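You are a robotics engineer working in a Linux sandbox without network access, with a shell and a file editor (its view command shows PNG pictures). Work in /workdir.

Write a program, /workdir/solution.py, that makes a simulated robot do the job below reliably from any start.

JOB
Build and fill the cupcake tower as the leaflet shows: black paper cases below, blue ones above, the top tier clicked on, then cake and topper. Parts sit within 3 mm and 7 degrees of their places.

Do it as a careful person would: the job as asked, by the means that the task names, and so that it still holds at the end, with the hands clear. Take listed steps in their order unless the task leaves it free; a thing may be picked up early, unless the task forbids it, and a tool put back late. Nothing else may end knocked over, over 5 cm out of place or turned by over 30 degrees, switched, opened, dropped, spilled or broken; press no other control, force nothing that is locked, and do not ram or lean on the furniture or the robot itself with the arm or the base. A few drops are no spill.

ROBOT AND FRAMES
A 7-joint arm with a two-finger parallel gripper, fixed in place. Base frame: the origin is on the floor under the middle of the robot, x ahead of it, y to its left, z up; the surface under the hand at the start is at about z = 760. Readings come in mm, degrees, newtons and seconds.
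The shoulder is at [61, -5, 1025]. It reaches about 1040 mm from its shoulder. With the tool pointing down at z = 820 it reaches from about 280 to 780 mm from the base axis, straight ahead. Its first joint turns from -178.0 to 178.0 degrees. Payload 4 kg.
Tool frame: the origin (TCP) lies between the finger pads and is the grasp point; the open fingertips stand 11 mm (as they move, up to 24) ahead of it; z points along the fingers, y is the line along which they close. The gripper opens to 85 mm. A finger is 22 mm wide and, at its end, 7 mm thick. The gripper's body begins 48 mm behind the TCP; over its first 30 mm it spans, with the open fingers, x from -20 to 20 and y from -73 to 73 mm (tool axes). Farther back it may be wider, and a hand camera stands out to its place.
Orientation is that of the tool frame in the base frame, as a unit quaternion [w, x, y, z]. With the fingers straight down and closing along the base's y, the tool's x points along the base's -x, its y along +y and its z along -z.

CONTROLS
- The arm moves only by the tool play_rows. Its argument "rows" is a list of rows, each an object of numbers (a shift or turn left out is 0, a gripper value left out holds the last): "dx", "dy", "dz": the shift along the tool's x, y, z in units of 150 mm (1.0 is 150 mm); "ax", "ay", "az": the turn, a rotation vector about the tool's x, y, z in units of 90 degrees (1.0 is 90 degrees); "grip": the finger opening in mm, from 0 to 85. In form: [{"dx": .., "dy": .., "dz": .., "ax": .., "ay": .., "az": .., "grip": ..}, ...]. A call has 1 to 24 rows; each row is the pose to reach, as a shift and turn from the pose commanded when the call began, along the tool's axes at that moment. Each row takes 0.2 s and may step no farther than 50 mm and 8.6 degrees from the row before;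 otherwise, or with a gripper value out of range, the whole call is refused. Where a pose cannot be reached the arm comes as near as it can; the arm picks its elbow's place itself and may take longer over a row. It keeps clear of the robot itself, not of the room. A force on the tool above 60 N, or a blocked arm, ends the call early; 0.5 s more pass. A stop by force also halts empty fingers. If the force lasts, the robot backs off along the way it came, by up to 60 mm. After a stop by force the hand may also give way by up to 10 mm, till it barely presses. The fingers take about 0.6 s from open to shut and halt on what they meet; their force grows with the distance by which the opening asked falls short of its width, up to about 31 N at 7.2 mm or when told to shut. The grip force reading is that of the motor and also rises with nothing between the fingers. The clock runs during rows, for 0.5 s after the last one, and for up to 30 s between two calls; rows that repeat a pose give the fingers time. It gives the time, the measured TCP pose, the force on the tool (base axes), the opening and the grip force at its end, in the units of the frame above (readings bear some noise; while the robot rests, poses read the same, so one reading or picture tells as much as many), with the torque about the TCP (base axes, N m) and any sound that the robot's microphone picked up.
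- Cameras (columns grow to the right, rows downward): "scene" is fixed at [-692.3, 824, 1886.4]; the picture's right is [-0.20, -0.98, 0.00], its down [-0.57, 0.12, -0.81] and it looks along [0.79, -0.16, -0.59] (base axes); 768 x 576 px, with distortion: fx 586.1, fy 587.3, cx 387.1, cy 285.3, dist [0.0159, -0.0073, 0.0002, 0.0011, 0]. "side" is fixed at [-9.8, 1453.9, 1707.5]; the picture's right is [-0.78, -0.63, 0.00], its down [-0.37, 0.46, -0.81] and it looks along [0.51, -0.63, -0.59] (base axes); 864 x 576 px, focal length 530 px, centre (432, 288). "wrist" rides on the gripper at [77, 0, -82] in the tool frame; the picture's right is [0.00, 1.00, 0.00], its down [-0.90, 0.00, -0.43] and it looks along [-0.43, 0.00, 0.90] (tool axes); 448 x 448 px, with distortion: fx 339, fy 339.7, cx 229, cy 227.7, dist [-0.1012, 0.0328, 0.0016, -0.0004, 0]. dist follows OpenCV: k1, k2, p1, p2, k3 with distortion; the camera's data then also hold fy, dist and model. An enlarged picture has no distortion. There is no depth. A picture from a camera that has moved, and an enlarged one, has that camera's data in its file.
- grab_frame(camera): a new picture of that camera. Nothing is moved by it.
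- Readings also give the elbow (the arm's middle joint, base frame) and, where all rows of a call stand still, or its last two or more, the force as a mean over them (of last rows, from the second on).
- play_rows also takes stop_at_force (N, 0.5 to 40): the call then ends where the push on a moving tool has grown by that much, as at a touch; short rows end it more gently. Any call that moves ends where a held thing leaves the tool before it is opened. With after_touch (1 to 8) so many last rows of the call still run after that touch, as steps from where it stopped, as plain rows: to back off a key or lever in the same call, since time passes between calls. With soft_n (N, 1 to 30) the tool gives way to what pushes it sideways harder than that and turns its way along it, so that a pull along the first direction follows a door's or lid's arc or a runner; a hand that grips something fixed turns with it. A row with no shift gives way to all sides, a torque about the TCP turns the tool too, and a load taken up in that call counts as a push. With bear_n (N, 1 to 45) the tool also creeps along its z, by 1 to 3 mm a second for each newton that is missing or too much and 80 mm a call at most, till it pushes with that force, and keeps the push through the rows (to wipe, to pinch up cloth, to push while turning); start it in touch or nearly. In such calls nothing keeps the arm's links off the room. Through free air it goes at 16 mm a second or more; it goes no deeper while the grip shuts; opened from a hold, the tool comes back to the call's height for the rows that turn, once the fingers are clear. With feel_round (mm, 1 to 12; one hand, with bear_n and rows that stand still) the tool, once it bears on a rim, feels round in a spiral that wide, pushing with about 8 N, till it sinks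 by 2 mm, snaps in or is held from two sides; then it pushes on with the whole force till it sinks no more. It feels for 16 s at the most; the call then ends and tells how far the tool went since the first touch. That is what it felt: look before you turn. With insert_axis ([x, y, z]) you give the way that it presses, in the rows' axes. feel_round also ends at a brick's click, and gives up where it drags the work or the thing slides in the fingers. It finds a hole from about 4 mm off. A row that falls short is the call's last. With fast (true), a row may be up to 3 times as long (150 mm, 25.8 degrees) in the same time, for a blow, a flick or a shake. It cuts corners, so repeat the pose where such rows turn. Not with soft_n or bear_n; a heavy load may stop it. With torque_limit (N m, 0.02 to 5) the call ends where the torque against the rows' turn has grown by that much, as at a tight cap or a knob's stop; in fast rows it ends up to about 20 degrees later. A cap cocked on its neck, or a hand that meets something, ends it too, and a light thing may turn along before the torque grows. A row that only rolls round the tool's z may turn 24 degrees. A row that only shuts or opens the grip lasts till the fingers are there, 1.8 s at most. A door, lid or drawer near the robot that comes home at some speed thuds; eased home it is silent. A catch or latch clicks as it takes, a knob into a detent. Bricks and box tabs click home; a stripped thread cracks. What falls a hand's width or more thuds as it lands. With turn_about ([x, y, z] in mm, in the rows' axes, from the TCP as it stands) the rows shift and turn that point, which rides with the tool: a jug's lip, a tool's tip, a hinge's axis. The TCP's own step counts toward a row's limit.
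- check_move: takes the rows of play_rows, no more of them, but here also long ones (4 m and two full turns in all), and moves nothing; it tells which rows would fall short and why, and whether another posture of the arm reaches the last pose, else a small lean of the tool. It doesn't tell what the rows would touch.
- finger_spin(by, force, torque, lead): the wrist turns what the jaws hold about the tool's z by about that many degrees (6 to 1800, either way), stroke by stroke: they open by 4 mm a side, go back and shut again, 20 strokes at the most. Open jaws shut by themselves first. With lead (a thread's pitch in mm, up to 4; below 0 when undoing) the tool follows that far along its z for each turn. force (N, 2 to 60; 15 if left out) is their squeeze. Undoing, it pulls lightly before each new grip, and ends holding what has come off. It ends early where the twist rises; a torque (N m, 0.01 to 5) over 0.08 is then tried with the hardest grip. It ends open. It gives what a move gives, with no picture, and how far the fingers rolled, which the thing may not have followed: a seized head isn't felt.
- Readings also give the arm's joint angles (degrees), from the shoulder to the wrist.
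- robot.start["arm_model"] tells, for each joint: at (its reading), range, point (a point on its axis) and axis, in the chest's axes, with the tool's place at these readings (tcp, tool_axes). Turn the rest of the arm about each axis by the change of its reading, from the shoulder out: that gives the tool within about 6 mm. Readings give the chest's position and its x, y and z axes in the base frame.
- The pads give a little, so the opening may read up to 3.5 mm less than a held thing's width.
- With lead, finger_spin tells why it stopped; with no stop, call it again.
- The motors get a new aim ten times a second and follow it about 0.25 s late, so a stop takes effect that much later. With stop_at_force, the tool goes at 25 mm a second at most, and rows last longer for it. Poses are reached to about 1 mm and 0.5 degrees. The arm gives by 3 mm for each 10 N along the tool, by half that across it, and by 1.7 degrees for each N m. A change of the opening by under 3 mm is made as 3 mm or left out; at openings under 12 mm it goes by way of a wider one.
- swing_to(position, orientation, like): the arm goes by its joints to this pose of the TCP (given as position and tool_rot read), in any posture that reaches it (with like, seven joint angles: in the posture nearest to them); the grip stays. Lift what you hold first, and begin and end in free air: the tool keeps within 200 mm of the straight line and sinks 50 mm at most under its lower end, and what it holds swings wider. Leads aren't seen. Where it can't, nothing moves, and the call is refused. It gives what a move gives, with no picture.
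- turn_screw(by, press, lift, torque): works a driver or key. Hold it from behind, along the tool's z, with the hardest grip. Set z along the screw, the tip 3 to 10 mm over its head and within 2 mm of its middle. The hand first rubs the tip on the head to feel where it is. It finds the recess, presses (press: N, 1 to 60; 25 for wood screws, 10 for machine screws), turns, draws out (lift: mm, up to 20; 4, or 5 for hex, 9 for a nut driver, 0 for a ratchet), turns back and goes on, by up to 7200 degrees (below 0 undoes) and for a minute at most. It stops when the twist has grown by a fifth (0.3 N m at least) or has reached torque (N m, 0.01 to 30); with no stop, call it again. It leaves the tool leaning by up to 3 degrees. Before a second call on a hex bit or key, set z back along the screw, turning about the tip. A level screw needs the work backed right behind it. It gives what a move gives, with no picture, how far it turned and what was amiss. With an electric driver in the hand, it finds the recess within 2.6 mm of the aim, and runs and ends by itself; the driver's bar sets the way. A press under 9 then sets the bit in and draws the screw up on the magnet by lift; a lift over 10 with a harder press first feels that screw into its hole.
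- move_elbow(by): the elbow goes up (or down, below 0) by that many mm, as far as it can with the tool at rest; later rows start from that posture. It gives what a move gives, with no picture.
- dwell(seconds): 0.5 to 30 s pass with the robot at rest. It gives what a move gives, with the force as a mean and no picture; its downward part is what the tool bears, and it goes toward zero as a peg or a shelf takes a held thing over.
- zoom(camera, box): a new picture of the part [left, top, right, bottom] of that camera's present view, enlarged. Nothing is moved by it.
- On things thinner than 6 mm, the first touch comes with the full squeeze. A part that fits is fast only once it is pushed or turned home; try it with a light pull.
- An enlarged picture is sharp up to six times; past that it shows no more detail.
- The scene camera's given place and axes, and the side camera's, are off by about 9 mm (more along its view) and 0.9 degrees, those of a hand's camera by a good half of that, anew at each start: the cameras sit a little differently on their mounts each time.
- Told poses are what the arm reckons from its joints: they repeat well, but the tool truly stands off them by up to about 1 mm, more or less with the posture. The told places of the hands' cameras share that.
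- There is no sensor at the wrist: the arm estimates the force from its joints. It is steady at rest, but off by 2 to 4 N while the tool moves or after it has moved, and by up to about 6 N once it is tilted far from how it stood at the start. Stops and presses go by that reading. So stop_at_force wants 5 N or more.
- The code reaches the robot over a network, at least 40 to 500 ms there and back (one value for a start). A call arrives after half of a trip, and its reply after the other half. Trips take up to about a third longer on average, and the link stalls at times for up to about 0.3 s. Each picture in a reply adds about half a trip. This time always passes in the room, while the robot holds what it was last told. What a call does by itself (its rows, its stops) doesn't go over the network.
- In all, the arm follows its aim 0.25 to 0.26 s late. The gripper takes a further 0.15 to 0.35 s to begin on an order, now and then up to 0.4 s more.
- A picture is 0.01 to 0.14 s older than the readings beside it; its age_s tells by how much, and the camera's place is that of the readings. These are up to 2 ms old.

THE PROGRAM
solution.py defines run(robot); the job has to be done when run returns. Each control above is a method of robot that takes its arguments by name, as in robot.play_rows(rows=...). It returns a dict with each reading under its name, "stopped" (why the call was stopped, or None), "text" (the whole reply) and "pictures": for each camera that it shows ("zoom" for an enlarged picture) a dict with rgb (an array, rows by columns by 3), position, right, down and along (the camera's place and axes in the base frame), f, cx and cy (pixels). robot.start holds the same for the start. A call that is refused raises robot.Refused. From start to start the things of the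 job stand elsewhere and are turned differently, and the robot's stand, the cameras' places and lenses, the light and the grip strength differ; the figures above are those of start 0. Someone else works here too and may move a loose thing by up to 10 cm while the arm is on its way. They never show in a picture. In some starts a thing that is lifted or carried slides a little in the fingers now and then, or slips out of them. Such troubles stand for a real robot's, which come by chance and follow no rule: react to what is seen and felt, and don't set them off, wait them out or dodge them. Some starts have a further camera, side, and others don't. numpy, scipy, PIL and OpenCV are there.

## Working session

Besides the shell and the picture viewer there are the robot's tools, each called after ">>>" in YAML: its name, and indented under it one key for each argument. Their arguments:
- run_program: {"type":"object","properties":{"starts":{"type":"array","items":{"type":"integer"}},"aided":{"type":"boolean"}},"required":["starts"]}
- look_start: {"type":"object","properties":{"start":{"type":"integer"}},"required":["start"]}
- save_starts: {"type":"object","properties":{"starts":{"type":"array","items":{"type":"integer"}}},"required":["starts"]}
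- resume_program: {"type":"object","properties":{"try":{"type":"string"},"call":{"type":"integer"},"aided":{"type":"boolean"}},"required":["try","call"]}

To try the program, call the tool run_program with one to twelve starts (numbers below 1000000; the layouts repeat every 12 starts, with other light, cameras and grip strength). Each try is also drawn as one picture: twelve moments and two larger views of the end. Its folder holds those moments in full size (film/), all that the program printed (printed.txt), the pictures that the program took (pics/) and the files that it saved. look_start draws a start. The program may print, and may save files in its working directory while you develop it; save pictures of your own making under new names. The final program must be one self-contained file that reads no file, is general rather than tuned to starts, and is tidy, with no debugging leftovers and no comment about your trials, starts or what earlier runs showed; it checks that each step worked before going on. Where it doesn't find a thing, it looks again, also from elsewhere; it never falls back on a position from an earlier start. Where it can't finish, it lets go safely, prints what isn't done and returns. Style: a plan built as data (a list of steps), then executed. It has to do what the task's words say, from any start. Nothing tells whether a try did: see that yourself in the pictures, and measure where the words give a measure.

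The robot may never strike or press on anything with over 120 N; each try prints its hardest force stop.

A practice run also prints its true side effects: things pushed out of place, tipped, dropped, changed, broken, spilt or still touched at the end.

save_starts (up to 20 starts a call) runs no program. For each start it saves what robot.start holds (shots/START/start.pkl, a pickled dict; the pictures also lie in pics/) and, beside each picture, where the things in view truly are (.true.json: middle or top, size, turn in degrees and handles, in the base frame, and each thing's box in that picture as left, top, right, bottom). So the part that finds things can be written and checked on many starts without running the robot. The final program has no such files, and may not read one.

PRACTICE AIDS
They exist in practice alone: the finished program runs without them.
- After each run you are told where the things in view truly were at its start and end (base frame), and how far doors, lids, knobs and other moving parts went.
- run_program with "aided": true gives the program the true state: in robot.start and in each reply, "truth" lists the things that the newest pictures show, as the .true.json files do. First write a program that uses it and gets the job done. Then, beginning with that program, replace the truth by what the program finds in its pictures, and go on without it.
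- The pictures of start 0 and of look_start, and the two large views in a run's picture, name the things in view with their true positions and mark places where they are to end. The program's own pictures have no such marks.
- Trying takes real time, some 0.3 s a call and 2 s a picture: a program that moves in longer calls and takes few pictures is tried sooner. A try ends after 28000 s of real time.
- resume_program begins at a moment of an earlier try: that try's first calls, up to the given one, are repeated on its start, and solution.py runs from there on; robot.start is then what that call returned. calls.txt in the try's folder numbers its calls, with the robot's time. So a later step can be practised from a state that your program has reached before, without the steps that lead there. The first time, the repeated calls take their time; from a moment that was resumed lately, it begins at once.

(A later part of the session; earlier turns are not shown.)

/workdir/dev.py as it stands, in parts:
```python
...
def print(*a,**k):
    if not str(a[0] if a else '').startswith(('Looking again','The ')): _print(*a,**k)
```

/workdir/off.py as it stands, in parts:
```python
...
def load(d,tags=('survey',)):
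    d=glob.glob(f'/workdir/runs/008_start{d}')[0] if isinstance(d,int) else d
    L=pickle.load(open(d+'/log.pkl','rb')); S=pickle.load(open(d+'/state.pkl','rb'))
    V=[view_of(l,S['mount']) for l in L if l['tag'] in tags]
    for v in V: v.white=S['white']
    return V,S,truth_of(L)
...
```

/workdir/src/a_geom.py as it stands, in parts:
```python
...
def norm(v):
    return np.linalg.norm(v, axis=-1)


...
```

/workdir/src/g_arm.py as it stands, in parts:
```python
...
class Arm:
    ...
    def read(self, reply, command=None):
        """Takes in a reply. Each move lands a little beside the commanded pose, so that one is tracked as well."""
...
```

>>> run_program:
  starts: [212,213,214,215,216,217,218,219,220,221,222,223]

```text
start 212: the program ran to its end; ended at 1023 s after 507 calls; force stops 0; side effects: none; picture: runs/061_start212/film.png
truly, at the start (base frame, mm): bottom tier middle [444.0, 476.0, 784.0], turned -47.0 degrees; mini chocolate cupcake middle [192.0, 785.0, 793.0], turned -80.0 degrees; mini chocolate cupcake middle [300.0, 678.0, 793.0], turned -43.0 degrees; mini chocolate cupcake middle [184.0, 667.0, 793.0], turned -110.0 degrees; mini chocolate cupcake middle [298.0, 557.0, 793.0], turned 45.0 degrees; mini chocolate cupcake middle [65.0, 687.0, 793.0], turned 47.0 degrees; mini chocolate cupcake middle [140.0, 564.0, 793.0], turned -72.0 degrees; mini vanilla cupcake middle [246.0, 731.0, 793.0], turned -68.0 degrees; mini vanilla cupcake middle [138.0, 731.0, 793.0], turned -31.0 degrees; mini vanilla cupcake middle [246.0, 624.0, 793.0], turned -64.0 degrees; mini vanilla cupcake middle [246.0, 516.0, 793.0], turned -27.0 degrees; red banded pillar middle [566.0, 144.0, 806.0], turned -87.0 degrees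; blue banded pillar middle [757.0, 61.0, 776.0], turned -134.0 degrees; middle tier middle [599.0, 295.0, 787.0], turned -45.0 degrees; little iced cake middle [648.0, 155.0, 791.0], turned 134.0 degrees; life ring topper middle [650.0, 83.0, 804.0], turned -45.0 degrees
truly, at the end (base frame, mm): bottom tier middle [444.0, 476.0, 784.0], turned -47.0 degrees; mini chocolate cupcake middle [421.0, 404.0, 807.0], turned -47.0 degrees; mini chocolate cupcake middle [371.0, 461.0, 807.0], turned -48.0 degrees; mini chocolate cupcake middle [467.0, 549.0, 807.0], turned -48.0 degrees; mini chocolate cupcake middle [393.0, 533.0, 807.0], turned -46.0 degrees; mini chocolate cupcake middle [496.0, 420.0, 807.0], turned -47.0 degrees; mini chocolate cupcake middle [519.0, 493.0, 807.0], turned -47.0 degrees; mini vanilla cupcake middle [496.0, 476.0, 887.0], turned -47.0 degrees; mini vanilla cupcake middle [443.0, 424.0, 887.0], turned -52.0 degrees; mini vanilla cupcake middle [393.0, 478.0, 887.0], turned -47.0 degrees; mini vanilla cupcake middle [446.0, 528.0, 887.0], turned -47.0 degrees; red banded pillar middle [445.0, 476.0, 833.0], turned -48.0 degrees; blue banded pillar middle [445.0, 476.0, 917.0], turned -136.0 degrees; middle tier middle [445.0, 476.0, 876.0], turned -46.0 degrees; little iced cake middle [446.0, 476.0, 986.0], turned 131.0 degrees; life ring topper middle [447.0, 476.0, 1023.0], turned -47.0 degrees
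Looking again, as the cupcake in a blue case has slipped.
The tower is built, and each part was seen to sit right.

start 213: the program ran to its end; ended at 949 s after 433 calls; force stops 0; side effects: none; picture: runs/061_start213/film.png
truly, at the start (base frame, mm): bottom tier middle [446.0, 415.0, 784.0], turned -45.0 degrees; mini chocolate cupcake middle [122.0, 746.0, 793.0], turned -79.0 degrees; mini chocolate cupcake middle [232.0, 641.0, 793.0], turned -42.0 degrees; mini chocolate cupcake middle [80.0, 581.0, 793.0], turned -17.0 degrees; mini chocolate cupcake middle [301.0, 548.0, 793.0], turned 37.0 degrees; mini chocolate cupcake middle [17.0, 636.0, 793.0], turned -71.0 degrees; mini chocolate cupcake middle [127.0, 531.0, 793.0], turned -34.0 degrees; mini vanilla cupcake middle [126.0, 638.0, 793.0], turned -171.0 degrees; mini vanilla cupcake middle [42.0, 703.0, 793.0], turned -129.0 degrees; mini vanilla cupcake middle [179.0, 586.0, 793.0], turned -63.0 degrees; mini vanilla cupcake middle [228.0, 406.0, 781.0], turned -175.0 degrees; red banded pillar middle [460.0, 162.0, 806.0], turned 102.0 degrees; blue banded pillar middle [533.0, 130.0, 804.0], turned -42.0 degrees; middle tier middle [601.0, 235.0, 787.0], turned -42.0 degrees; little iced cake middle [595.0, 64.0, 791.0], turned 172.0 degrees; life ring topper middle [663.0, 26.0, 804.0], turned -42.0 degrees
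truly, at the end (base frame, mm): bottom tier middle [446.0, 415.0, 784.0], turned -45.0 degrees; mini chocolate cupcake middle [426.0, 342.0, 807.0], turned -44.0 degrees; mini chocolate cupcake middle [467.0, 489.0, 807.0], turned -45.0 degrees; mini chocolate cupcake middle [393.0, 470.0, 807.0], turned -48.0 degrees; mini chocolate cupcake middle [500.0, 362.0, 807.0], turned -45.0 degrees; mini chocolate cupcake middle [520.0, 435.0, 807.0], turned -44.0 degrees; mini chocolate cupcake middle [372.0, 396.0, 807.0], turned -45.0 degrees; mini vanilla cupcake middle [446.0, 467.0, 887.0], turned -46.0 degrees; mini vanilla cupcake middle [447.0, 364.0, 887.0], turned -46.0 degrees; mini vanilla cupcake middle [396.0, 415.0, 887.0], turned -46.0 degrees; mini vanilla cupcake middle [498.0, 416.0, 887.0], turned -45.0 degrees; red banded pillar middle [447.0, 415.0, 833.0], turned 134.0 degrees; blue banded pillar middle [447.0, 415.0, 917.0], turned -135.0 degrees; middle tier middle [447.0, 415.0, 876.0], turned -45.0 degrees; little iced cake middle [447.0, 415.0, 986.0], turned 170.0 degrees; life ring topper middle [446.0, 414.0, 1023.0], turned -46.0 degrees
The tower is built, and each part was seen to sit right.

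start 214: the program ran to its end; ended at 948 s after 497 calls; force stops 0; side effects: none; picture: runs/061_start214/film.png
truly, at the start (base frame, mm): bottom tier middle [507.0, 418.0, 784.0], turned -49.0 degrees; mini chocolate cupcake middle [178.0, 728.0, 793.0], turned 6.0 degrees; mini chocolate cupcake middle [326.0, 634.0, 793.0], turned -40.0 degrees; mini chocolate cupcake middle [218.0, 628.0, 793.0], turned -73.0 degrees; mini chocolate cupcake middle [362.0, 518.0, 793.0], turned -106.0 degrees; mini chocolate cupcake middle [152.0, 585.0, 793.0], turned -166.0 degrees; mini chocolate cupcake middle [210.0, 505.0, 793.0], turned 73.0 degrees; mini vanilla cupcake middle [269.0, 684.0, 793.0], turned -65.0 degrees; mini vanilla cupcake middle [36.0, 664.0, 781.0], turned 55.0 degrees; mini vanilla cupcake middle [275.0, 577.0, 793.0], turned -61.0 degrees; mini vanilla cupcake middle [297.0, 456.0, 793.0], turned -72.0 degrees; red banded pillar middle [543.0, 197.0, 806.0], turned -45.0 degrees; blue banded pillar middle [593.0, 115.0, 804.0], turned 135.0 degrees; middle tier middle [662.0, 253.0, 787.0], turned -45.0 degrees; little iced cake middle [655.0, 78.0, 791.0], turned -147.0 degrees; life ring topper middle [714.0, 41.0, 804.0], turned -45.0 degrees
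truly, at the end (base frame, mm): bottom tier middle [507.0, 418.0, 784.0], turned -49.0 degrees; mini chocolate cupcake middle [483.0, 347.0, 807.0], turned -49.0 degrees; mini chocolate cupcake middle [531.0, 491.0, 807.0], turned -49.0 degrees; mini chocolate cupcake middle [433.0, 403.0, 807.0], turned -48.0 degrees; mini chocolate cupcake middle [558.0, 362.0, 807.0], turned -49.0 degrees; mini chocolate cupcake middle [583.0, 434.0, 807.0], turned -49.0 degrees; mini chocolate cupcake middle [457.0, 476.0, 807.0], turned -50.0 degrees; mini vanilla cupcake middle [505.0, 368.0, 887.0], turned -49.0 degrees; mini vanilla cupcake middle [559.0, 417.0, 887.0], turned -47.0 degrees; mini vanilla cupcake middle [456.0, 421.0, 887.0], turned -48.0 degrees; mini vanilla cupcake middle [509.0, 471.0, 887.0], turned -48.0 degrees; red banded pillar middle [507.0, 419.0, 833.0], turned 43.0 degrees; blue banded pillar middle [507.0, 419.0, 917.0], turned -138.0 degrees; middle tier middle [507.0, 419.0, 876.0], turned -47.0 degrees; little iced cake middle [507.0, 419.0, 986.0], turned -151.0 degrees; life ring topper middle [507.0, 421.0, 1023.0], turned -49.0 degrees
Looking again, as the cupcake in a blue case is no longer where it was.
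The tower is built, and each part was seen to sit right.

start 215: the program ran to its end; ended at 866 s after 441 calls; force stops 0; side effects: none; picture: runs/061_start215/film.png
truly, at the start (base frame, mm): bottom tier middle [492.0, 429.0, 784.0], turned -43.0 degrees; mini chocolate cupcake middle [227.0, 750.0, 793.0], turned -80.0 degrees; mini chocolate cupcake middle [335.0, 642.0, 793.0], turned -43.0 degrees; mini chocolate cupcake middle [227.0, 642.0, 793.0], turned -76.0 degrees; mini chocolate cupcake middle [165.0, 565.0, 793.0], turned 39.0 degrees; mini chocolate cupcake middle [100.0, 603.0, 793.0], turned 114.0 degrees; mini chocolate cupcake middle [224.0, 479.0, 793.0], turned 30.0 degrees; mini vanilla cupcake middle [298.0, 448.0, 793.0], turned -50.0 degrees; mini vanilla cupcake middle [174.0, 696.0, 793.0], turned -31.0 degrees; mini vanilla cupcake middle [281.0, 588.0, 793.0], turned -64.0 degrees; mini vanilla cupcake middle [336.0, 519.0, 793.0], turned 171.0 degrees; red banded pillar middle [461.0, 260.0, 776.0], turned -132.0 degrees; blue banded pillar middle [577.0, 120.0, 804.0], turned 175.0 degrees; middle tier middle [652.0, 255.0, 787.0], turned -43.0 degrees; little iced cake middle [676.0, 114.0, 791.0], turned -43.0 degrees; life ring topper middle [712.0, 45.0, 804.0], turned -43.0 degrees
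truly, at the end (base frame, mm): bottom tier middle [492.0, 429.0, 784.0], turned -43.0 degrees; mini chocolate cupcake middle [476.0, 355.0, 807.0], turned -43.0 degrees; mini chocolate cupcake middle [419.0, 407.0, 807.0], turned -45.0 degrees; mini chocolate cupcake middle [509.0, 503.0, 807.0], turned -43.0 degrees; mini chocolate cupcake middle [436.0, 481.0, 807.0], turned -43.0 degrees; mini chocolate cupcake middle [564.0, 451.0, 807.0], turned -42.0 degrees; mini chocolate cupcake middle [548.0, 378.0, 807.0], turned -42.0 degrees; mini vanilla cupcake middle [441.0, 427.0, 887.0], turned -42.0 degrees; mini vanilla cupcake middle [544.0, 431.0, 887.0], turned -42.0 degrees; mini vanilla cupcake middle [494.0, 379.0, 887.0], turned -43.0 degrees; mini vanilla cupcake middle [490.0, 481.0, 887.0], turned -45.0 degrees; red banded pillar middle [492.0, 429.0, 833.0], turned -132.0 degrees; blue banded pillar middle [492.0, 430.0, 917.0], turned -132.0 degrees; middle tier middle [492.0, 430.0, 876.0], turned -43.0 degrees; little iced cake middle [492.0, 430.0, 986.0], turned -36.0 degrees; life ring topper middle [490.0, 429.0, 1023.0], turned -43.0 degrees
The tower is built, and each part was seen to sit right.

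start 216: the program ran to its end; ended at 793 s after 417 calls; force stops 0; side effects: none; picture: runs/061_start216/film.png
truly, at the start (base frame, mm): bottom tier middle [424.0, 473.0, 784.0], turned -43.0 degrees; mini chocolate cupcake middle [163.0, 811.0, 793.0], turned -79.0 degrees; mini chocolate cupcake middle [272.0, 705.0, 793.0], turned -42.0 degrees; mini chocolate cupcake middle [119.0, 661.0, 793.0], turned -17.0 degrees; mini chocolate cupcake middle [297.0, 603.0, 793.0], turned 36.0 degrees; mini chocolate cupcake middle [26.0, 704.0, 793.0], turned 47.0 degrees; mini chocolate cupcake middle [166.0, 596.0, 793.0], turned -34.0 degrees; mini vanilla cupcake middle [217.0, 758.0, 793.0], turned -67.0 degrees; mini vanilla cupcake middle [110.0, 756.0, 793.0], turned -30.0 degrees; mini vanilla cupcake middle [219.0, 650.0, 793.0], turned -63.0 degrees; mini vanilla cupcake middle [196.0, 523.0, 793.0], turned 65.0 degrees; red banded pillar middle [537.0, 206.0, 806.0], turned 37.0 degrees; blue banded pillar middle [409.0, 278.0, 795.0], turned 32.0 degrees; middle tier middle [605.0, 307.0, 787.0], turned -46.0 degrees; little iced cake middle [583.0, 139.0, 791.0], turned 9.0 degrees; life ring topper middle [654.0, 94.0, 804.0], turned -46.0 degrees
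truly, at the end (base frame, mm): bottom tier middle [424.0, 473.0, 784.0], turned -42.0 degrees; mini chocolate cupcake middle [407.0, 398.0, 807.0], turned -42.0 degrees; mini chocolate cupcake middle [351.0, 450.0, 807.0], turned -43.0 degrees; mini chocolate cupcake middle [480.0, 422.0, 807.0], turned -43.0 degrees; mini chocolate cupcake middle [496.0, 495.0, 807.0], turned -44.0 degrees; mini chocolate cupcake middle [368.0, 524.0, 807.0], turned -45.0 degrees; mini chocolate cupcake middle [441.0, 548.0, 807.0], turned -44.0 degrees; mini vanilla cupcake middle [476.0, 477.0, 887.0], turned -42.0 degrees; mini vanilla cupcake middle [427.0, 422.0, 887.0], turned -43.0 degrees; mini vanilla cupcake middle [421.0, 524.0, 887.0], turned -43.0 degrees; mini vanilla cupcake middle [373.0, 470.0, 887.0], turned -42.0 degrees; red banded pillar middle [424.0, 473.0, 833.0], turned 139.0 degrees; blue banded pillar middle [424.0, 473.0, 917.0], turned 135.0 degrees; middle tier middle [424.0, 473.0, 876.0], turned -42.0 degrees; little iced cake middle [424.0, 473.0, 986.0], turned 13.0 degrees; life ring topper middle [423.0, 472.0, 1023.0], turned -42.0 degrees
The tower is built, and each part was seen to sit right.

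start 217: the program ran to its end; ended at 951 s after 423 calls; force stops 0; side effects: none; picture: runs/061_start217/film.png
truly, at the start (base frame, mm): bottom tier middle [438.0, 496.0, 784.0], turned -46.0 degrees; mini chocolate cupcake middle [314.0, 622.0, 793.0], turned -50.0 degrees; mini chocolate cupcake middle [271.0, 695.0, 793.0], turned -48.0 degrees; mini chocolate cupcake middle [164.0, 703.0, 793.0], turned -81.0 degrees; mini chocolate cupcake middle [262.0, 588.0, 793.0], turned -44.0 degrees; mini chocolate cupcake middle [52.0, 690.0, 793.0], turned 85.0 degrees; mini chocolate cupcake middle [113.0, 616.0, 793.0], turned 156.0 degrees; mini vanilla cupcake middle [222.0, 753.0, 793.0], turned -73.0 degrees; mini vanilla cupcake middle [136.0, 819.0, 793.0], turned -89.0 degrees; mini vanilla cupcake middle [213.0, 645.0, 793.0], turned -69.0 degrees; mini vanilla cupcake middle [208.0, 501.0, 793.0], turned 170.0 degrees; red banded pillar middle [456.0, 244.0, 806.0], turned 88.0 degrees; blue banded pillar middle [525.0, 205.0, 804.0], turned -43.0 degrees; middle tier middle [595.0, 310.0, 787.0], turned -43.0 degrees; little iced cake middle [570.0, 129.0, 791.0], turned 106.0 degrees; life ring topper middle [655.0, 100.0, 804.0], turned -43.0 degrees
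truly, at the end (base frame, mm): bottom tier middle [438.0, 496.0, 784.0], turned -46.0 degrees; mini chocolate cupcake middle [458.0, 569.0, 807.0], turned -45.0 degrees; mini chocolate cupcake middle [365.0, 478.0, 807.0], turned -46.0 degrees; mini chocolate cupcake middle [417.0, 423.0, 807.0], turned -45.0 degrees; mini chocolate cupcake middle [385.0, 551.0, 807.0], turned -46.0 degrees; mini chocolate cupcake middle [512.0, 516.0, 807.0], turned -47.0 degrees; mini chocolate cupcake middle [492.0, 442.0, 807.0], turned -46.0 degrees; mini vanilla cupcake middle [440.0, 445.0, 887.0], turned -46.0 degrees; mini vanilla cupcake middle [491.0, 497.0, 887.0], turned -46.0 degrees; mini vanilla cupcake middle [388.0, 497.0, 887.0], turned -48.0 degrees; mini vanilla cupcake middle [439.0, 548.0, 887.0], turned -47.0 degrees; red banded pillar middle [439.0, 496.0, 833.0], turned 135.0 degrees; blue banded pillar middle [440.0, 496.0, 917.0], turned 44.0 degrees; middle tier middle [439.0, 496.0, 876.0], turned -45.0 degrees; little iced cake middle [440.0, 496.0, 986.0], turned 106.0 degrees; life ring topper middle [439.0, 494.0, 1023.0], turned -45.0 degrees
The tower is built, and each part was seen to sit right.

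start 218: the program ran to its end; ended at 972 s after 504 calls; force stops 0; side effects: none; picture: runs/061_start218/film.png
truly, at the start (base frame, mm): bottom tier middle [492.0, 411.0, 784.0], turned -43.0 degrees; mini chocolate cupcake middle [177.0, 581.0, 793.0], turned -140.0 degrees; mini chocolate cupcake middle [329.0, 623.0, 793.0], turned 144.0 degrees; mini chocolate cupcake middle [228.0, 642.0, 793.0], turned -76.0 degrees; mini chocolate cupcake middle [369.0, 539.0, 793.0], turned 13.0 degrees; mini chocolate cupcake middle [76.0, 629.0, 793.0], turned 81.0 degrees; mini chocolate cupcake middle [228.0, 535.0, 793.0], turned -35.0 degrees; mini vanilla cupcake middle [281.0, 696.0, 793.0], turned -68.0 degrees; mini vanilla cupcake middle [146.0, 788.0, 781.0], turned 88.0 degrees; mini vanilla cupcake middle [124.0, 701.0, 793.0], turned -157.0 degrees; mini vanilla cupcake middle [323.0, 470.0, 793.0], turned -29.0 degrees; red banded pillar middle [541.0, 192.0, 806.0], turned 51.0 degrees; blue banded pillar middle [605.0, 122.0, 804.0], turned -48.0 degrees; middle tier middle [685.0, 220.0, 787.0], turned -48.0 degrees; little iced cake middle [695.0, 77.0, 791.0], turned -48.0 degrees; life ring topper middle [724.0, 5.0, 804.0], turned -48.0 degrees
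truly, at the end (base frame, mm): bottom tier middle [492.0, 411.0, 784.0], turned -43.0 degrees; mini chocolate cupcake middle [419.0, 390.0, 807.0], turned -45.0 degrees; mini chocolate cupcake middle [547.0, 360.0, 807.0], turned -42.0 degrees; mini chocolate cupcake middle [476.0, 337.0, 807.0], turned -43.0 degrees; mini chocolate cupcake middle [437.0, 463.0, 807.0], turned -42.0 degrees; mini chocolate cupcake middle [565.0, 434.0, 807.0], turned -45.0 degrees; mini chocolate cupcake middle [509.0, 486.0, 807.0], turned -44.0 degrees; mini vanilla cupcake middle [493.0, 360.0, 887.0], turned -44.0 degrees; mini vanilla cupcake middle [543.0, 413.0, 887.0], turned -45.0 degrees; mini vanilla cupcake middle [440.0, 410.0, 887.0], turned -43.0 degrees; mini vanilla cupcake middle [489.0, 464.0, 887.0], turned -46.0 degrees; red banded pillar middle [492.0, 411.0, 833.0], turned 136.0 degrees; blue banded pillar middle [492.0, 411.0, 917.0], turned -132.0 degrees; middle tier middle [492.0, 411.0, 876.0], turned -43.0 degrees; little iced cake middle [492.0, 411.0, 986.0], turned -46.0 degrees; life ring topper middle [493.0, 410.0, 1023.0], turned -41.0 degrees
The tower is built, and each part was seen to sit right.

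start 219: the program ran to its end; ended at 1112 s after 510 calls; force stops 0; side effects: none; picture: runs/061_start219/film.png
truly, at the start (base frame, mm): bottom tier middle [366.0, 477.0, 784.0], turned -44.0 degrees; mini chocolate cupcake middle [100.0, 807.0, 793.0], turned -84.0 degrees; mini chocolate cupcake middle [198.0, 692.0, 793.0], turned -47.0 degrees; mini chocolate cupcake middle [28.0, 654.0, 793.0], turned 17.0 degrees; mini chocolate cupcake middle [190.0, 585.0, 793.0], turned -43.0 degrees; mini chocolate cupcake middle [-53.0, 787.0, 781.0], turned -138.0 degrees; mini chocolate cupcake middle [83.0, 593.0, 793.0], turned -39.0 degrees; mini vanilla cupcake middle [149.0, 749.0, 793.0], turned -72.0 degrees; mini vanilla cupcake middle [70.0, 727.0, 793.0], turned -153.0 degrees; mini vanilla cupcake middle [141.0, 642.0, 793.0], turned -68.0 degrees; mini vanilla cupcake middle [157.0, 508.0, 793.0], turned -52.0 degrees; red banded pillar middle [406.0, 250.0, 806.0], turned 46.0 degrees; blue banded pillar middle [448.0, 222.0, 804.0], turned -45.0 degrees; middle tier middle [521.0, 323.0, 787.0], turned -45.0 degrees; little iced cake middle [475.0, 132.0, 788.0], turned 95.0 degrees; life ring topper middle [573.0, 111.0, 804.0], turned -45.0 degrees
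truly, at the end (base frame, mm): bottom tier middle [366.0, 477.0, 784.0], turned -44.0 degrees; mini chocolate cupcake middle [292.0, 456.0, 807.0], turned -41.0 degrees; mini chocolate cupcake middle [312.0, 530.0, 807.0], turned -44.0 degrees; mini chocolate cupcake middle [439.0, 498.0, 807.0], turned -43.0 degrees; mini chocolate cupcake middle [421.0, 424.0, 807.0], turned -46.0 degrees; mini chocolate cupcake middle [349.0, 403.0, 807.0], turned -45.0 degrees; mini chocolate cupcake middle [385.0, 551.0, 807.0], turned -44.0 degrees; mini vanilla cupcake middle [369.0, 426.0, 887.0], turned -44.0 degrees; mini vanilla cupcake middle [419.0, 480.0, 887.0], turned -43.0 degrees; mini vanilla cupcake middle [315.0, 475.0, 887.0], turned -44.0 degrees; mini vanilla cupcake middle [364.0, 530.0, 887.0], turned -43.0 degrees; red banded pillar middle [367.0, 477.0, 833.0], turned 47.0 degrees; blue banded pillar middle [367.0, 477.0, 917.0], turned -129.0 degrees; middle tier middle [367.0, 477.0, 876.0], turned -43.0 degrees; little iced cake middle [367.0, 477.0, 986.0], turned 10.0 degrees; life ring topper middle [369.0, 476.0, 1023.0], turned -44.0 degrees
Looking again, as the cupcake in a black case can't be reached.
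The tower is built, and each part was seen to sit right.

start 220: the program ran to its end; ended at 957 s after 452 calls; force stops 0; side effects: none; picture: runs/061_start220/film.png
truly, at the start (base frame, mm): bottom tier middle [463.0, 449.0, 784.0], turned -46.0 degrees; mini chocolate cupcake middle [180.0, 664.0, 793.0], turned -127.0 degrees; mini chocolate cupcake middle [296.0, 666.0, 793.0], turned -44.0 degrees; mini chocolate cupcake middle [196.0, 526.0, 793.0], turned -66.0 degrees; mini chocolate cupcake middle [341.0, 593.0, 793.0], turned 49.0 degrees; mini chocolate cupcake middle [39.0, 670.0, 793.0], turned -10.0 degrees; mini chocolate cupcake middle [127.0, 620.0, 793.0], turned -139.0 degrees; mini vanilla cupcake middle [243.0, 721.0, 793.0], turned -69.0 degrees; mini vanilla cupcake middle [136.0, 723.0, 793.0], turned -32.0 degrees; mini vanilla cupcake middle [272.0, 563.0, 793.0], turned -15.0 degrees; mini vanilla cupcake middle [280.0, 438.0, 781.0], turned 38.0 degrees; red banded pillar middle [486.0, 231.0, 806.0], turned -179.0 degrees; blue banded pillar middle [542.0, 194.0, 804.0], turned -36.0 degrees; middle tier middle [631.0, 269.0, 787.0], turned -43.0 degrees; little iced cake middle [608.0, 87.0, 791.0], turned -23.0 degrees; life ring topper middle [691.0, 59.0, 804.0], turned -43.0 degrees
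truly, at the end (base frame, mm): bottom tier middle [463.0, 449.0, 784.0], turned -46.0 degrees; mini chocolate cupcake middle [388.0, 431.0, 807.0], turned -48.0 degrees; mini chocolate cupcake middle [441.0, 376.0, 807.0], turned -47.0 degrees; mini chocolate cupcake middle [410.0, 504.0, 807.0], turned -46.0 degrees; mini chocolate cupcake middle [484.0, 522.0, 807.0], turned -46.0 degrees; mini chocolate cupcake middle [515.0, 394.0, 807.0], turned -44.0 degrees; mini chocolate cupcake middle [536.0, 466.0, 807.0], turned -47.0 degrees; mini vanilla cupcake middle [462.0, 398.0, 887.0], turned -46.0 degrees; mini vanilla cupcake middle [413.0, 450.0, 887.0], turned -46.0 degrees; mini vanilla cupcake middle [465.0, 500.0, 887.0], turned -47.0 degrees; mini vanilla cupcake middle [515.0, 448.0, 887.0], turned -47.0 degrees; blue banded pillar middle [464.0, 449.0, 917.0], turned -136.0 degrees; middle tier middle [464.0, 449.0, 876.0], turned -46.0 degrees; little iced cake middle [463.0, 449.0, 986.0], turned -24.0 degrees; life ring topper middle [463.0, 451.0, 1023.0], turned -46.0 degrees; top tier middle [464.0, 449.0, 964.0], turned 116.0 degrees
The tower is built, and each part was seen to sit right.

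start 221: the program ran to its end; ended at 893 s after 454 calls; force stops 0; side effects: none; picture: runs/061_start221/film.png
truly, at the start (base frame, mm): bottom tier middle [388.0, 460.0, 784.0], turned -51.0 degrees; mini chocolate cupcake middle [-22.0, 694.0, 793.0], turned -89.0 degrees; mini chocolate cupcake middle [205.0, 669.0, 793.0], turned -44.0 degrees; mini chocolate cupcake middle [79.0, 642.0, 793.0], turned 56.0 degrees; mini chocolate cupcake middle [199.0, 551.0, 793.0], turned -178.0 degrees; mini chocolate cupcake middle [46.0, 729.0, 793.0], turned -61.0 degrees; mini chocolate cupcake middle [95.0, 564.0, 793.0], turned -36.0 degrees; mini vanilla cupcake middle [152.0, 724.0, 793.0], turned -69.0 degrees; mini vanilla cupcake middle [21.0, 599.0, 793.0], turned 67.0 degrees; mini vanilla cupcake middle [150.0, 616.0, 793.0], turned -65.0 degrees; mini vanilla cupcake middle [142.0, 498.0, 793.0], turned 70.0 degrees; red banded pillar middle [493.0, 157.0, 806.0], turned 129.0 degrees; blue banded pillar middle [627.0, 172.0, 804.0], turned -100.0 degrees; middle tier middle [553.0, 279.0, 787.0], turned -45.0 degrees; little iced cake middle [412.0, 227.0, 791.0], turned 49.0 degrees; life ring topper middle [605.0, 67.0, 804.0], turned -45.0 degrees
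truly, at the end (base frame, mm): bottom tier middle [388.0, 460.0, 784.0], turned -51.0 degrees; mini chocolate cupcake middle [436.0, 402.0, 807.0], turned -51.0 degrees; mini chocolate cupcake middle [415.0, 532.0, 807.0], turned -51.0 degrees; mini chocolate cupcake middle [313.0, 448.0, 807.0], turned -52.0 degrees; mini chocolate cupcake middle [463.0, 473.0, 807.0], turned -51.0 degrees; mini chocolate cupcake middle [360.0, 390.0, 807.0], turned -50.0 degrees; mini chocolate cupcake middle [339.0, 519.0, 807.0], turned -51.0 degrees; mini vanilla cupcake middle [440.0, 456.0, 887.0], turned -51.0 degrees; mini vanilla cupcake middle [383.0, 410.0, 887.0], turned -50.0 degrees; mini vanilla cupcake middle [338.0, 465.0, 887.0], turned -51.0 degrees; mini vanilla cupcake middle [393.0, 512.0, 887.0], turned -53.0 degrees; red banded pillar middle [388.0, 460.0, 833.0], turned -139.0 degrees; blue banded pillar middle [388.0, 461.0, 917.0], turned -139.0 degrees; middle tier middle [388.0, 460.0, 876.0], turned -51.0 degrees; little iced cake middle [388.0, 461.0, 986.0], turned 43.0 degrees; life ring topper middle [390.0, 461.0, 1023.0], turned -51.0 degrees
The tower is built, and each part was seen to sit right.

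start 222: the program ran to its end; ended at 940 s after 451 calls; force stops 0; side effects: none; picture: runs/061_start222/film.png
truly, at the start (base frame, mm): bottom tier middle [347.0, 477.0, 784.0], turned -122.0 degrees; mini chocolate cupcake middle [80.0, 810.0, 793.0], turned -77.0 degrees; mini chocolate cupcake middle [192.0, 707.0, 793.0], turned -40.0 degrees; mini chocolate cupcake middle [85.0, 702.0, 793.0], turned -73.0 degrees; mini chocolate cupcake middle [215.0, 618.0, 793.0], turned 131.0 degrees; mini chocolate cupcake middle [-14.0, 675.0, 793.0], turned -11.0 degrees; mini chocolate cupcake middle [64.0, 567.0, 793.0], turned 70.0 degrees; mini vanilla cupcake middle [136.0, 758.0, 793.0], turned -65.0 degrees; mini vanilla cupcake middle [0.0, 780.0, 793.0], turned -161.0 degrees; mini vanilla cupcake middle [117.0, 624.0, 793.0], turned 32.0 degrees; mini vanilla cupcake middle [158.0, 544.0, 793.0], turned 53.0 degrees; red banded pillar middle [395.0, 253.0, 806.0], turned -46.0 degrees; blue banded pillar middle [430.0, 200.0, 804.0], turned 106.0 degrees; middle tier middle [516.0, 307.0, 787.0], turned -46.0 degrees; little iced cake middle [487.0, 161.0, 791.0], turned -136.0 degrees; life ring topper middle [563.0, 94.0, 804.0], turned -46.0 degrees
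truly, at the end (base frame, mm): bottom tier middle [347.0, 477.0, 784.0], turned -122.0 degrees; mini chocolate cupcake middle [271.0, 480.0, 807.0], turned -122.0 degrees; mini chocolate cupcake middle [312.0, 545.0, 807.0], turned -122.0 degrees; mini chocolate cupcake middle [388.0, 542.0, 807.0], turned -122.0 degrees; mini chocolate cupcake middle [307.0, 413.0, 807.0], turned -121.0 degrees; mini chocolate cupcake middle [423.0, 474.0, 807.0], turned -120.0 degrees; mini chocolate cupcake middle [384.0, 411.0, 807.0], turned -121.0 degrees; mini vanilla cupcake middle [399.0, 491.0, 887.0], turned -122.0 degrees; mini vanilla cupcake middle [361.0, 427.0, 887.0], turned -121.0 degrees; mini vanilla cupcake middle [298.0, 466.0, 887.0], turned -125.0 degrees; mini vanilla cupcake middle [335.0, 529.0, 887.0], turned -124.0 degrees; red banded pillar middle [347.0, 478.0, 833.0], turned 58.0 degrees; blue banded pillar middle [348.0, 478.0, 917.0], turned 58.0 degrees; middle tier middle [348.0, 478.0, 876.0], turned -31.0 degrees; little iced cake middle [347.0, 479.0, 986.0], turned -137.0 degrees; life ring topper middle [348.0, 478.0, 1023.0], turned 58.0 degrees
The tower is built, and each part was seen to sit right.

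start 223: the program ran to its end; ended at 1259 s after 574 calls; force stops 0; side effects: none; picture: runs/061_start223/film.png
truly, at the start (base frame, mm): bottom tier middle [525.0, 10.0, 784.0], turned -92.0 degrees; mini chocolate cupcake middle [591.0, 419.0, 793.0], turned -125.0 degrees; mini chocolate cupcake middle [591.0, 267.0, 793.0], turned -88.0 degrees; mini chocolate cupcake middle [407.0, 459.0, 793.0], turned 169.0 degrees; mini chocolate cupcake middle [538.0, 193.0, 793.0], turned 91.0 degrees; mini chocolate cupcake middle [408.0, 373.0, 793.0], turned 5.0 degrees; mini chocolate cupcake middle [429.0, 282.0, 793.0], turned 1.0 degrees; mini vanilla cupcake middle [505.0, 367.0, 793.0], turned 173.0 degrees; mini vanilla cupcake middle [513.0, 440.0, 793.0], turned 118.0 degrees; mini vanilla cupcake middle [515.0, 267.0, 793.0], turned -109.0 degrees; mini vanilla cupcake middle [434.0, 164.0, 793.0], turned 10.0 degrees; red banded pillar middle [426.0, -185.0, 806.0], turned 127.0 degrees; blue banded pillar middle [413.0, -256.0, 804.0], turned 60.0 degrees; middle tier middle [537.0, -225.0, 787.0], turned -93.0 degrees; little iced cake middle [445.0, -333.0, 791.0], turned -93.0 degrees; life ring topper middle [415.0, -405.0, 804.0], turned -93.0 degrees
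truly, at the end (base frame, mm): bottom tier middle [525.0, 10.0, 784.0], turned -92.0 degrees; mini chocolate cupcake middle [460.0, 50.0, 807.0], turned -91.0 degrees; mini chocolate cupcake middle [528.0, 86.0, 807.0], turned -92.0 degrees; mini chocolate cupcake middle [457.0, -25.0, 807.0], turned -91.0 degrees; mini chocolate cupcake middle [523.0, -66.0, 807.0], turned -92.0 degrees; mini chocolate cupcake middle [590.0, -29.0, 807.0], turned -92.0 degrees; mini chocolate cupcake middle [592.0, 47.0, 807.0], turned -93.0 degrees; mini vanilla cupcake middle [489.0, 48.0, 887.0], turned -93.0 degrees; mini vanilla cupcake middle [490.0, -25.0, 887.0], turned -89.0 degrees; mini vanilla cupcake middle [563.0, 46.0, 887.0], turned -92.0 degrees; mini vanilla cupcake middle [562.0, -27.0, 887.0], turned -91.0 degrees; red banded pillar middle [526.0, 10.0, 833.0], turned 179.0 degrees; blue banded pillar middle [526.0, 10.0, 917.0], turned 93.0 degrees; middle tier middle [526.0, 10.0, 876.0], turned -91.0 degrees; little iced cake middle [526.0, 10.0, 986.0], turned -94.0 degrees; life ring topper middle [525.0, 11.0, 1023.0], turned -91.0 degrees
Looking again, as the cupcake in a black case has slipped.
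The cupcake in a black case doesn't sit right yet.
Looking again, as the cupcake in a black case didn't stay in its place.
The tower is built, and each part was seen to sit right.
```

```bash
cd /workdir && ls runs/061_start219 runs/061_start219/film | head -60; cat runs/061_start219/printed.txt; md5sum solution.py
```

```text
runs/061_start219:
calls.txt
film
film.png
pics
printed.txt
solution.py

runs/061_start219/film:
00_0s.png
01_43s.png
02_66s.png
03_135s.png
04_207s.png
05_264s.png
06_364s.png
07_455s.png
08_629s.png
09_864s.png
10_960s.png
11_1112s.png
Looking again, as the cupcake in a black case can't be reached.
The tower is built, and each part was seen to sit right.
30c2b5280b732d4325bf950b4b38330d  solution.py
```

View /workdir/runs/061_start219/film.png

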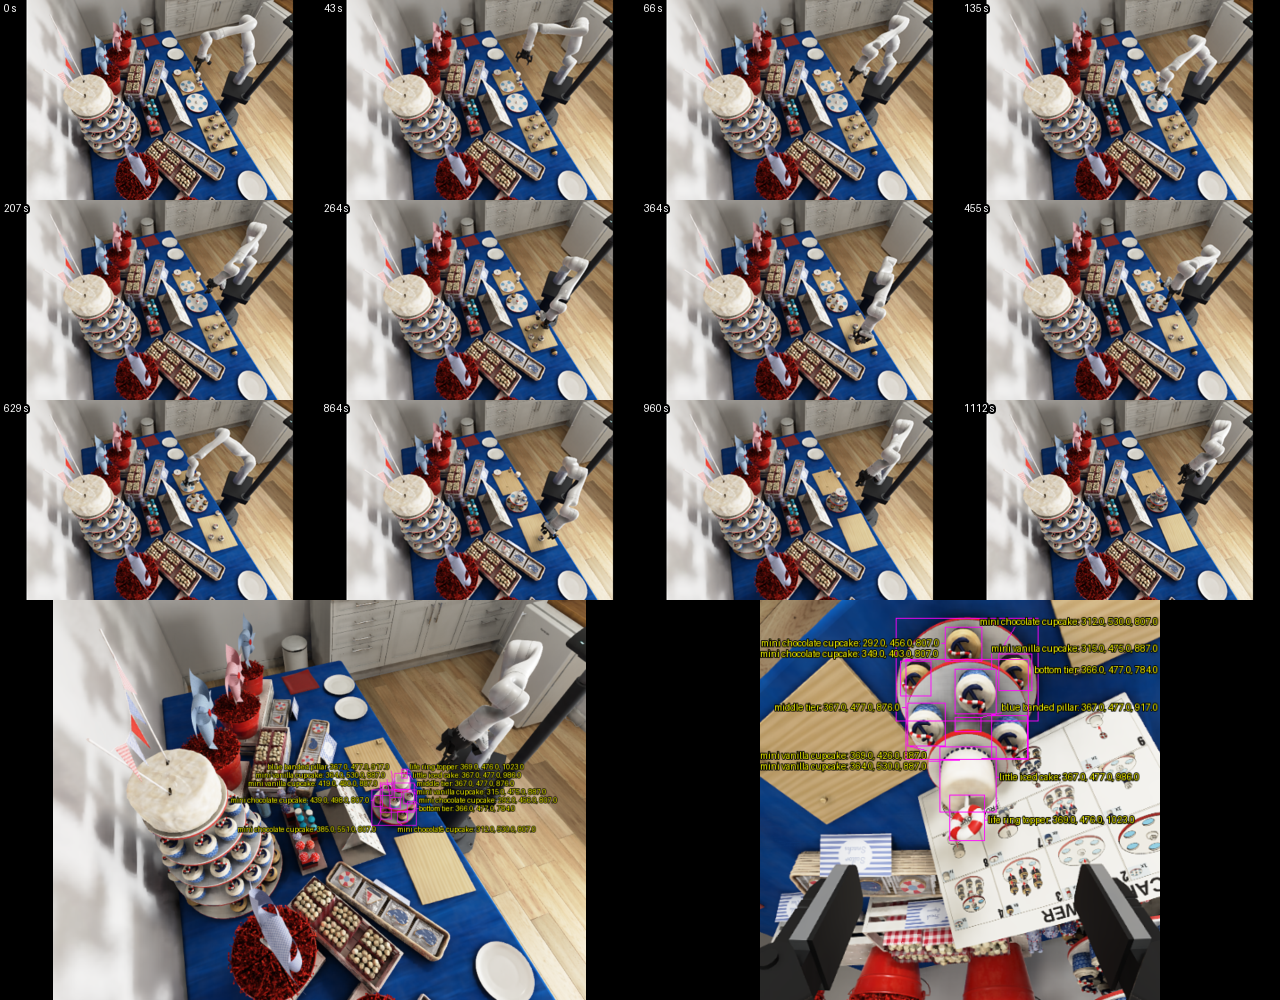

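```bash
cd /workdir && cat dev.py | head -90; ls runs/060_start324; cat exp7.py
```

```text
# ---- development helpers (not part of the final program)
import pickle, time as _time
_LOG=[]
def P(*a):
    with open('log.txt','a') as f: f.write(' '.join(str(x) for x in a)+'\n')
class Spy:
    """logs every call and keeps the pictures"""
    def __init__(s,robot): s._r=robot; s.start=robot.start; s.Refused=robot.Refused; s.state=robot.start; s.truth=robot.start.get('truth'); s.n=0
    def __getattr__(s,name):
        def call(**kw):
            r=getattr(s._r,name)(**kw); s.n+=1
            if r.get('truth'): s.truth=r['truth']
            if 'position' in r:
                s.state=r
                extra=[l for l in r['text'].split('\n') if l.split(':')[0] not in ('clock','position','tool_rot','ft_force','ft_torque','opening','grip_force','joint angles','elbow','chest position','chest axes') and not l.startswith('joints allow')]
                o={k:v for k,v in kw.items() if k!='rows'}
                g=kw['rows'][-1].get('grip') if 'rows' in kw else None
                P('  #%d'%s.n,name[:4],len(kw.get('rows',[])),'g=%.1f'%g if g is not None else '',o or '',r['clock'],r['position'],'j',[int(round(x)) for x in r['joint angles']],'F',r['ft_force'],'o',r['opening'],r['grip_force'],r['stopped'] or '',extra or '')
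            elif r['pictures']:
                pic=list(r['pictures'].values())[0]
                _LOG.append(dict(n=s.n,tag=TAG[0],pic=pic,state={k:v for k,v in s.state.items() if k not in('pictures','truth','arm_model')},truth=r.get('truth')))
                P('  #%d'%s.n,'pic',len(_LOG)-1,TAG[0],kw.get('box'))
            else: P('  #%d'%s.n,name,r['text'][:200])
            return r
        return call
    def save(s): pickle.dump(_LOG,open('log.pkl','wb'))
TAG=['']
def sh(T): return f'{T[:3,3].round(1)} y{bearing(T[:3,0]):.1f} t{tilt_of(T):.1f}'
def DEBUG(what,name,T,T0,met,rt):
    D=inv(T0)@T; P(what,name[-12:],sh(T),'d',(T[:3,3]-T0[:3,3]).round(1),turn_of(T@inv(T0)).round(1),'met %.2f rate %.2f'%(met,rt))
def dump(b): pickle.dump(dict(mount=b.eyes.mount,white=b.eyes.white,table=b.room.table,cloth=b.room.cloth,things=[(t.kind.name,t.pose) for t in b.room.things]),open('state.pkl','wb'))
KINDS={k.name:k for k in (BOTTOM,MIDDLE,TOP,CAKE,RED_PILLAR,BLUE_PILLAR,TOPPER,CHOCOLATE,VANILLA)}
_SNAPS={}
def snap(b,i):
    """the builder's state before step i, for resume_program"""
    r=b.robot; th=b.room.things
    _SNAPS[i]=dict(n=r.n,mount=b.eyes.mount,white=b.eyes.white,table=b.room.table,level=b.room.level,cloth=None if b.room.cloth is None else b.room.cloth.astype(np.float16),
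        things=[(t.kind.name,t.pose,t.seated) for t in th],done=[th.index(s.thing) if s.thing else None for s in b.plan],
        start={k:v for k,v in r.start.items() if k in('arm_model','chest position')},wrist={k:(v if k!='rgb' else v.shape) for k,v in b.eyes.wrist.items()})
    pickle.dump(_SNAPS,open('snaps.pkl','wb'))
def restore(robot,S):
    robot.start=dict(robot.start,**S['start']); robot.start['pictures']={'wrist':dict(S['wrist'],rgb=np.zeros(S['wrist']['rgb'],np.uint8))}; robot.n=S['n']
    b=Builder(robot,make_plan()); b.eyes.mount,b.eyes.white=S['mount'],S['white']; b.room.table,b.room.level,b.room.cloth=S['table'],S['level'],S['cloth'].astype(float)
    b.room.things=[Thing(KINDS[n],T,s) for n,T,s in S['things']]
    for s,k in zip(b.plan,S['done']): s.thing=None if k is None else b.room.things[k]
    return b
_print=print
def print(*a,**k):
    if not str(a[0] if a else '').startswith(('Looking again','The ')): _print(*a,**k)
calls.txt
film
film.png
log.pkl
log.txt
pics
printed.txt
snaps.pkl
solution.py
state.pkl
SKIP=(); RESUME=None; LAST=99
def run(robot):
    robot=Spy(robot)
    if RESUME:
        import base64,zlib
        first,S=pickle.loads(zlib.decompress(base64.b64decode(RESUME))); b=restore(robot,S); dump(b)
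    else: first,b=0,Builder(robot,make_plan())
    try:
        for i,step in enumerate(b.plan):
            if i<first or i in SKIP or i>LAST: continue
            snap(b,i); P('=== step',i,step.kind.name,'call',robot.n); f=b.carry_out(step)
            if i==0: dump(b)
            if f: b.hand.let_go(); P('FAILED',f); print('FAILED',i,f); break
        else: print('DONE')
    finally: robot.save()
```

```bash
cd /workdir && cat > o91.py <<'E'
import pickle,glob,sys,numpy as np
for d in sorted(sum((glob.glob(f'runs/{r}_*') for r in sys.argv[1:]),[])):
    try: L=pickle.load(open(d+'/log.pkl','rb'))
    except Exception as e: continue
    last={}
    for e in L:
        for t in e['truth'] or []: last[t['name']]=t
    if d==sorted(glob.glob(f'runs/{sys.argv[1]}_*'))[0]: print(last['life ring topper'],last['bottom tier'],last['little iced cake'])
    b=np.array(last['bottom tier']['middle']); c=np.array(last['little iced cake']['middle']); t=np.array(last['life ring topper']['middle'])
    tl=[l for l in open(d+'/log.txt') if l.startswith('measure topper')][-1].split()
    print(d[5:],'cake-bottom',(c-b)[:2].round(1),'top-cake',(t-c)[:2].round(1),'%.1f'%np.linalg.norm((t-c)[:2]),'top-bottom %.1f'%np.linalg.norm((t-b)[:2]),[x for x in tl if x.startswith('t') and x[1].isdigit()])
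E
python3 o91.py 059 060
```

```text
{'name': 'life ring topper', 'centre': [524.0, 9.0, 1023.0], 'size': [36.0, 8.0, 68.0], 'yaw': -91.0, 'tilt': 4, 'foot_top_z': [988.0, 1058.0]} {'name': 'bottom tier', 'centre': [525.0, 10.0, 784.0], 'size': [208.0, 208.0, 48.0], 'yaw': -92.0, 'tilt': 0, 'foot_top_z': [760.0, 808.0]} {'name': 'little iced cake', 'centre': [526.0, 10.0, 986.0], 'size': [55.0, 55.0, 44.0], 'yaw': -95.0, 'tilt': 0, 'foot_top_z': [964.0, 1008.0]}Traceback (most recent call last):
  File "/workdir/o91.py", line 9, in <module>
    b=np.array(last['bottom tier']['middle']); c=np.array(last['little iced cake']['middle']); t=np.array(last['life ring topper']['middle'])
               ~~~~~~~~~~~~~~~~~~~^^^^^^^^^^
KeyError: 'middle'
```

```bash
cd /workdir && cat > o91.py <<'E'
import pickle,glob,sys,numpy as np,re
for d in sorted(sum((glob.glob(f'runs/{r}_*') for r in sys.argv[1:]),[])):
    try: L=pickle.load(open(d+'/log.pkl','rb'))
    except Exception as e: continue
    last={}
    for e in L:
        for t in e['truth'] or []: last[t['name']]=t
    b=np.array(last['bottom tier']['centre']); c=np.array(last['little iced cake']['centre']); t=np.array(last['life ring topper']['centre'])
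    lines=open(d+'/log.txt').read().split('\n')
    tl=[l for l in lines if l.startswith('measure topper')][-1]
    j=[l for l in lines if l.startswith('judge')][-1]
    print(d[5:],'cake-b',(c-b)[:2],'top-cake',(t-c)[:2],'%.1f'%np.linalg.norm((t-c)[:2]),'top-b %.1f'%np.linalg.norm((t-b)[:2]),'tilt',last['life ring topper']['tilt'],'seen',re.search(r' t[\d.]+',tl).group(),j,sum('lean back' in l for l in lines))
E
python3 o91.py 056 059 060
```

```text
056_start300 cake-b [ 1. -1.] top-cake [-2. -1.] 2.2 top-b 2.2 tilt 4 seen  t3.7 judge [-1.  -1.3  0. ] turn 3.7 0
056_start401 cake-b [0. 1.] top-cake [-1.  1.] 1.4 top-b 2.2 tilt 3 seen  t3.5 judge [-0.9 -0.8 -0.1] turn 3.6 1
056_start402 cake-b [0. 1.] top-cake [-1. -2.] 2.2 top-b 1.4 tilt 4 seen  t3.7 judge [-0.2 -0.6  0.1] turn 3.8 0
056_start422 cake-b [0. 1.] top-cake [-1.  0.] 1.0 top-b 1.4 tilt 2 seen  t1.6 judge [-1.4  0.4 -0.1] turn 1.6 1
056_start424 cake-b [1. 1.] top-cake [-2. -1.] 2.2 top-b 1.0 tilt 3 seen  t2.1 judge [-1.  -1.   0.5] turn 2.1 0
056_start458 cake-b [0. 2.] top-cake [-1. -2.] 2.2 top-b 1.0 tilt 2 seen  t1.8 judge [-0.6 -1.3  0.5] turn 1.8 0
056_start474 cake-b [1. 1.] top-cake [2. 0.] 2.0 top-b 3.2 tilt 3 seen  t3.2 judge [ 0.6 -0.  -0.3] turn 3.3 0
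056_start488 cake-b [1. 0.] top-cake [-2.  0.] 2.0 top-b 1.0 tilt 3 seen  t3.0 judge [-1.3 -0.2  0. ] turn 3.0 0
056_start491 cake-b [ 1. -1.] top-cake [ 0. -1.] 1.0 top-b 2.2 tilt 3 seen  t2.8 judge [ 0.7 -1.2  0. ] turn 2.8 2
056_start494 cake-b [0. 0.] top-cake [ 1. -1.] 1.4 top-b 1.4 tilt 1 seen  t1.5 judge [ 0.5 -1.   0.9] turn 1.5 1
056_start513 cake-b [1. 1.] top-cake [-1. -1.] 1.4 top-b 0.0 tilt 2 seen  t2.2 judge [-1.  -0.6  0.2] turn 2.2 0Traceback (most recent call last):
  File "/workdir/o91.py", line 10, in <module>
    tl=[l for l in lines if l.startswith('measure topper')][-1]
       ~~~~~~~~~~~~~~~~~~~~~~~~~~~~~~~~~~~~~~~~~~~~~~~~~~~~^^^^
IndexError: list index out of range
```

```bash
cd /workdir && python3 o91.py 059 060
```

```text
059_start1003 cake-b [1. 0.] top-cake [-2. -1.] 2.2 top-b 1.4 tilt 4 seen  t3.1 judge [-1.3 -1.   0.3] turn 3.2 0
059_start307 cake-b [0. 1.] top-cake [-1. -2.] 2.2 top-b 1.4 tilt 4 seen  t2.7 judge [-1.1 -1.3  0.5] turn 2.7 0
059_start312 cake-b [0. 1.] top-cake [-1. -1.] 1.4 top-b 1.0 tilt 3 seen  t2.6 judge [-0.8 -1.5  0.2] turn 2.6 0
059_start313 cake-b [2. 0.] top-cake [-1. -1.] 1.4 top-b 1.4 tilt 2 seen  t1.7 judge [-0.8 -1.4  0.1] turn 1.7 0
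059_start314 cake-b [0. 1.] top-cake [-1. -1.] 1.4 top-b 1.0 tilt 2 seen  t2.3 judge [-0.6 -1.2  0.4] turn 2.3 0
059_start315 cake-b [0. 0.] top-cake [-1. -1.] 1.4 top-b 1.4 tilt 2 seen  t2.9 judge [ 0.  -0.9  0.9] turn 2.9 0
059_start316 cake-b [0. 1.] top-cake [-2. -1.] 2.2 top-b 2.0 tilt 3 seen  t2.3 judge [-1.2 -0.6  0.2] turn 2.3 0
059_start317 cake-b [0. 1.] top-cake [-1. -1.] 1.4 top-b 1.0 tilt 3 seen  t1.2 judge [-0.4 -2.2 -0.5] turn 1.2 0
059_start318 cake-b [0. 2.] top-cake [-1. -1.] 1.4 top-b 1.4 tilt 3 seen  t2.5 judge [-1.  -0.4 -0. ] turn 2.6 0
059_start320 cake-b [1. 0.] top-cake [-1.  0.] 1.0 top-b 0.0 tilt 2 seen  t1.6 judge [-1.1 -1.6  0.3] turn 1.6 0
059_start424 cake-b [0. 0.] top-cake [0. 2.] 2.0 top-b 2.0 tilt 3 seen  t3.4 judge [-0.7  0.7 -0. ] turn 3.4 0
059_start519 cake-b [0. 1.] top-cake [-1.  2.] 2.2 top-b 3.2 tilt 4 seen  t3.6 judge [-1.3  0.4  0.4] turn 3.6 0
060_start321 cake-b [1. 0.] top-cake [ 1. -1.] 1.4 top-b 2.2 tilt 3 seen  t3.2 judge [ 0.1 -1.1  0.5] turn 3.4 1
060_start322 cake-b [0. 1.] top-cake [-1. -1.] 1.4 top-b 1.0 tilt 2 seen  t1.7 judge [-0.5 -1.2  0.5] turn 1.8 0
060_start323 cake-b [ 2. -1.] top-cake [-1.  2.] 2.2 top-b 1.4 tilt 3 seen  t3.7 judge [0.4 0.4 0.4] turn 3.7 2
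060_start324 cake-b [1. 0.] top-cake [2. 1.] 2.2 top-b 3.2 tilt 4 seen  t4.0 judge [ 0.8 -0.3  0.6] turn 4.6 2
060_start325 cake-b [1. 1.] top-cake [-1. -1.] 1.4 top-b 0.0 tilt 2 seen  t2.6 judge [-0.6 -1.2  0.8] turn 2.7 0
060_start326 cake-b [0. 1.] top-cake [-1. -1.] 1.4 top-b 1.0 tilt 2 seen  t1.8 judge [-1.1 -1.4  0.6] turn 1.8 0
060_start327 cake-b [1. 0.] top-cake [-1. -1.] 1.4 top-b 1.0 tilt 4 seen  t3.4 judge [-1.  -0.9  0.6] turn 3.4 0
060_start328 cake-b [ 0. -1.] top-cake [ 1. -1.] 1.4 top-b 2.2 tilt 4 seen  t3.0 judge [ 1.5 -1.9  0. ] turn 3.2 1
060_start329 cake-b [1. 1.] top-cake [2. 0.] 2.0 top-b 3.2 tilt 4 seen  t4.2 judge [1.  0.3 0.2] turn 4.2 2
060_start330 cake-b [1. 1.] top-cake [1. 1.] 1.4 top-b 2.8 tilt 2 seen  t2.5 judge [0.2 0.5 0.3] turn 2.5 1
060_start331 cake-b [1. 0.] top-cake [-2.  0.] 2.0 top-b 1.0 tilt 3 seen  t3.3 judge [-0.9 -0.   0.2] turn 3.4 0
060_start332 cake-b [1. 1.] top-cake [ 0. -1.] 1.0 top-b 1.0 tilt 1 seen  t0.6 judge [-1.  -0.8  0.1] turn 0.6 0
```

```bash
cd /workdir; head -3 runs/061_start223/calls.txt | cut -c1-200; grep -n -iE "left the tool|thud|heard" runs/061_start223/calls.txt | cut -c1-160 | head -20; ls runs/061_start223/pics | wc -l; ls runs/061_start223/pics | head -5
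```

```text
1 0.2 s zoom
2 6.2 s play_rows
3 11.4 s play_rows
304
000_scene.json
000_scene.png
000_side.json
000_side.png
000_wrist.json
```

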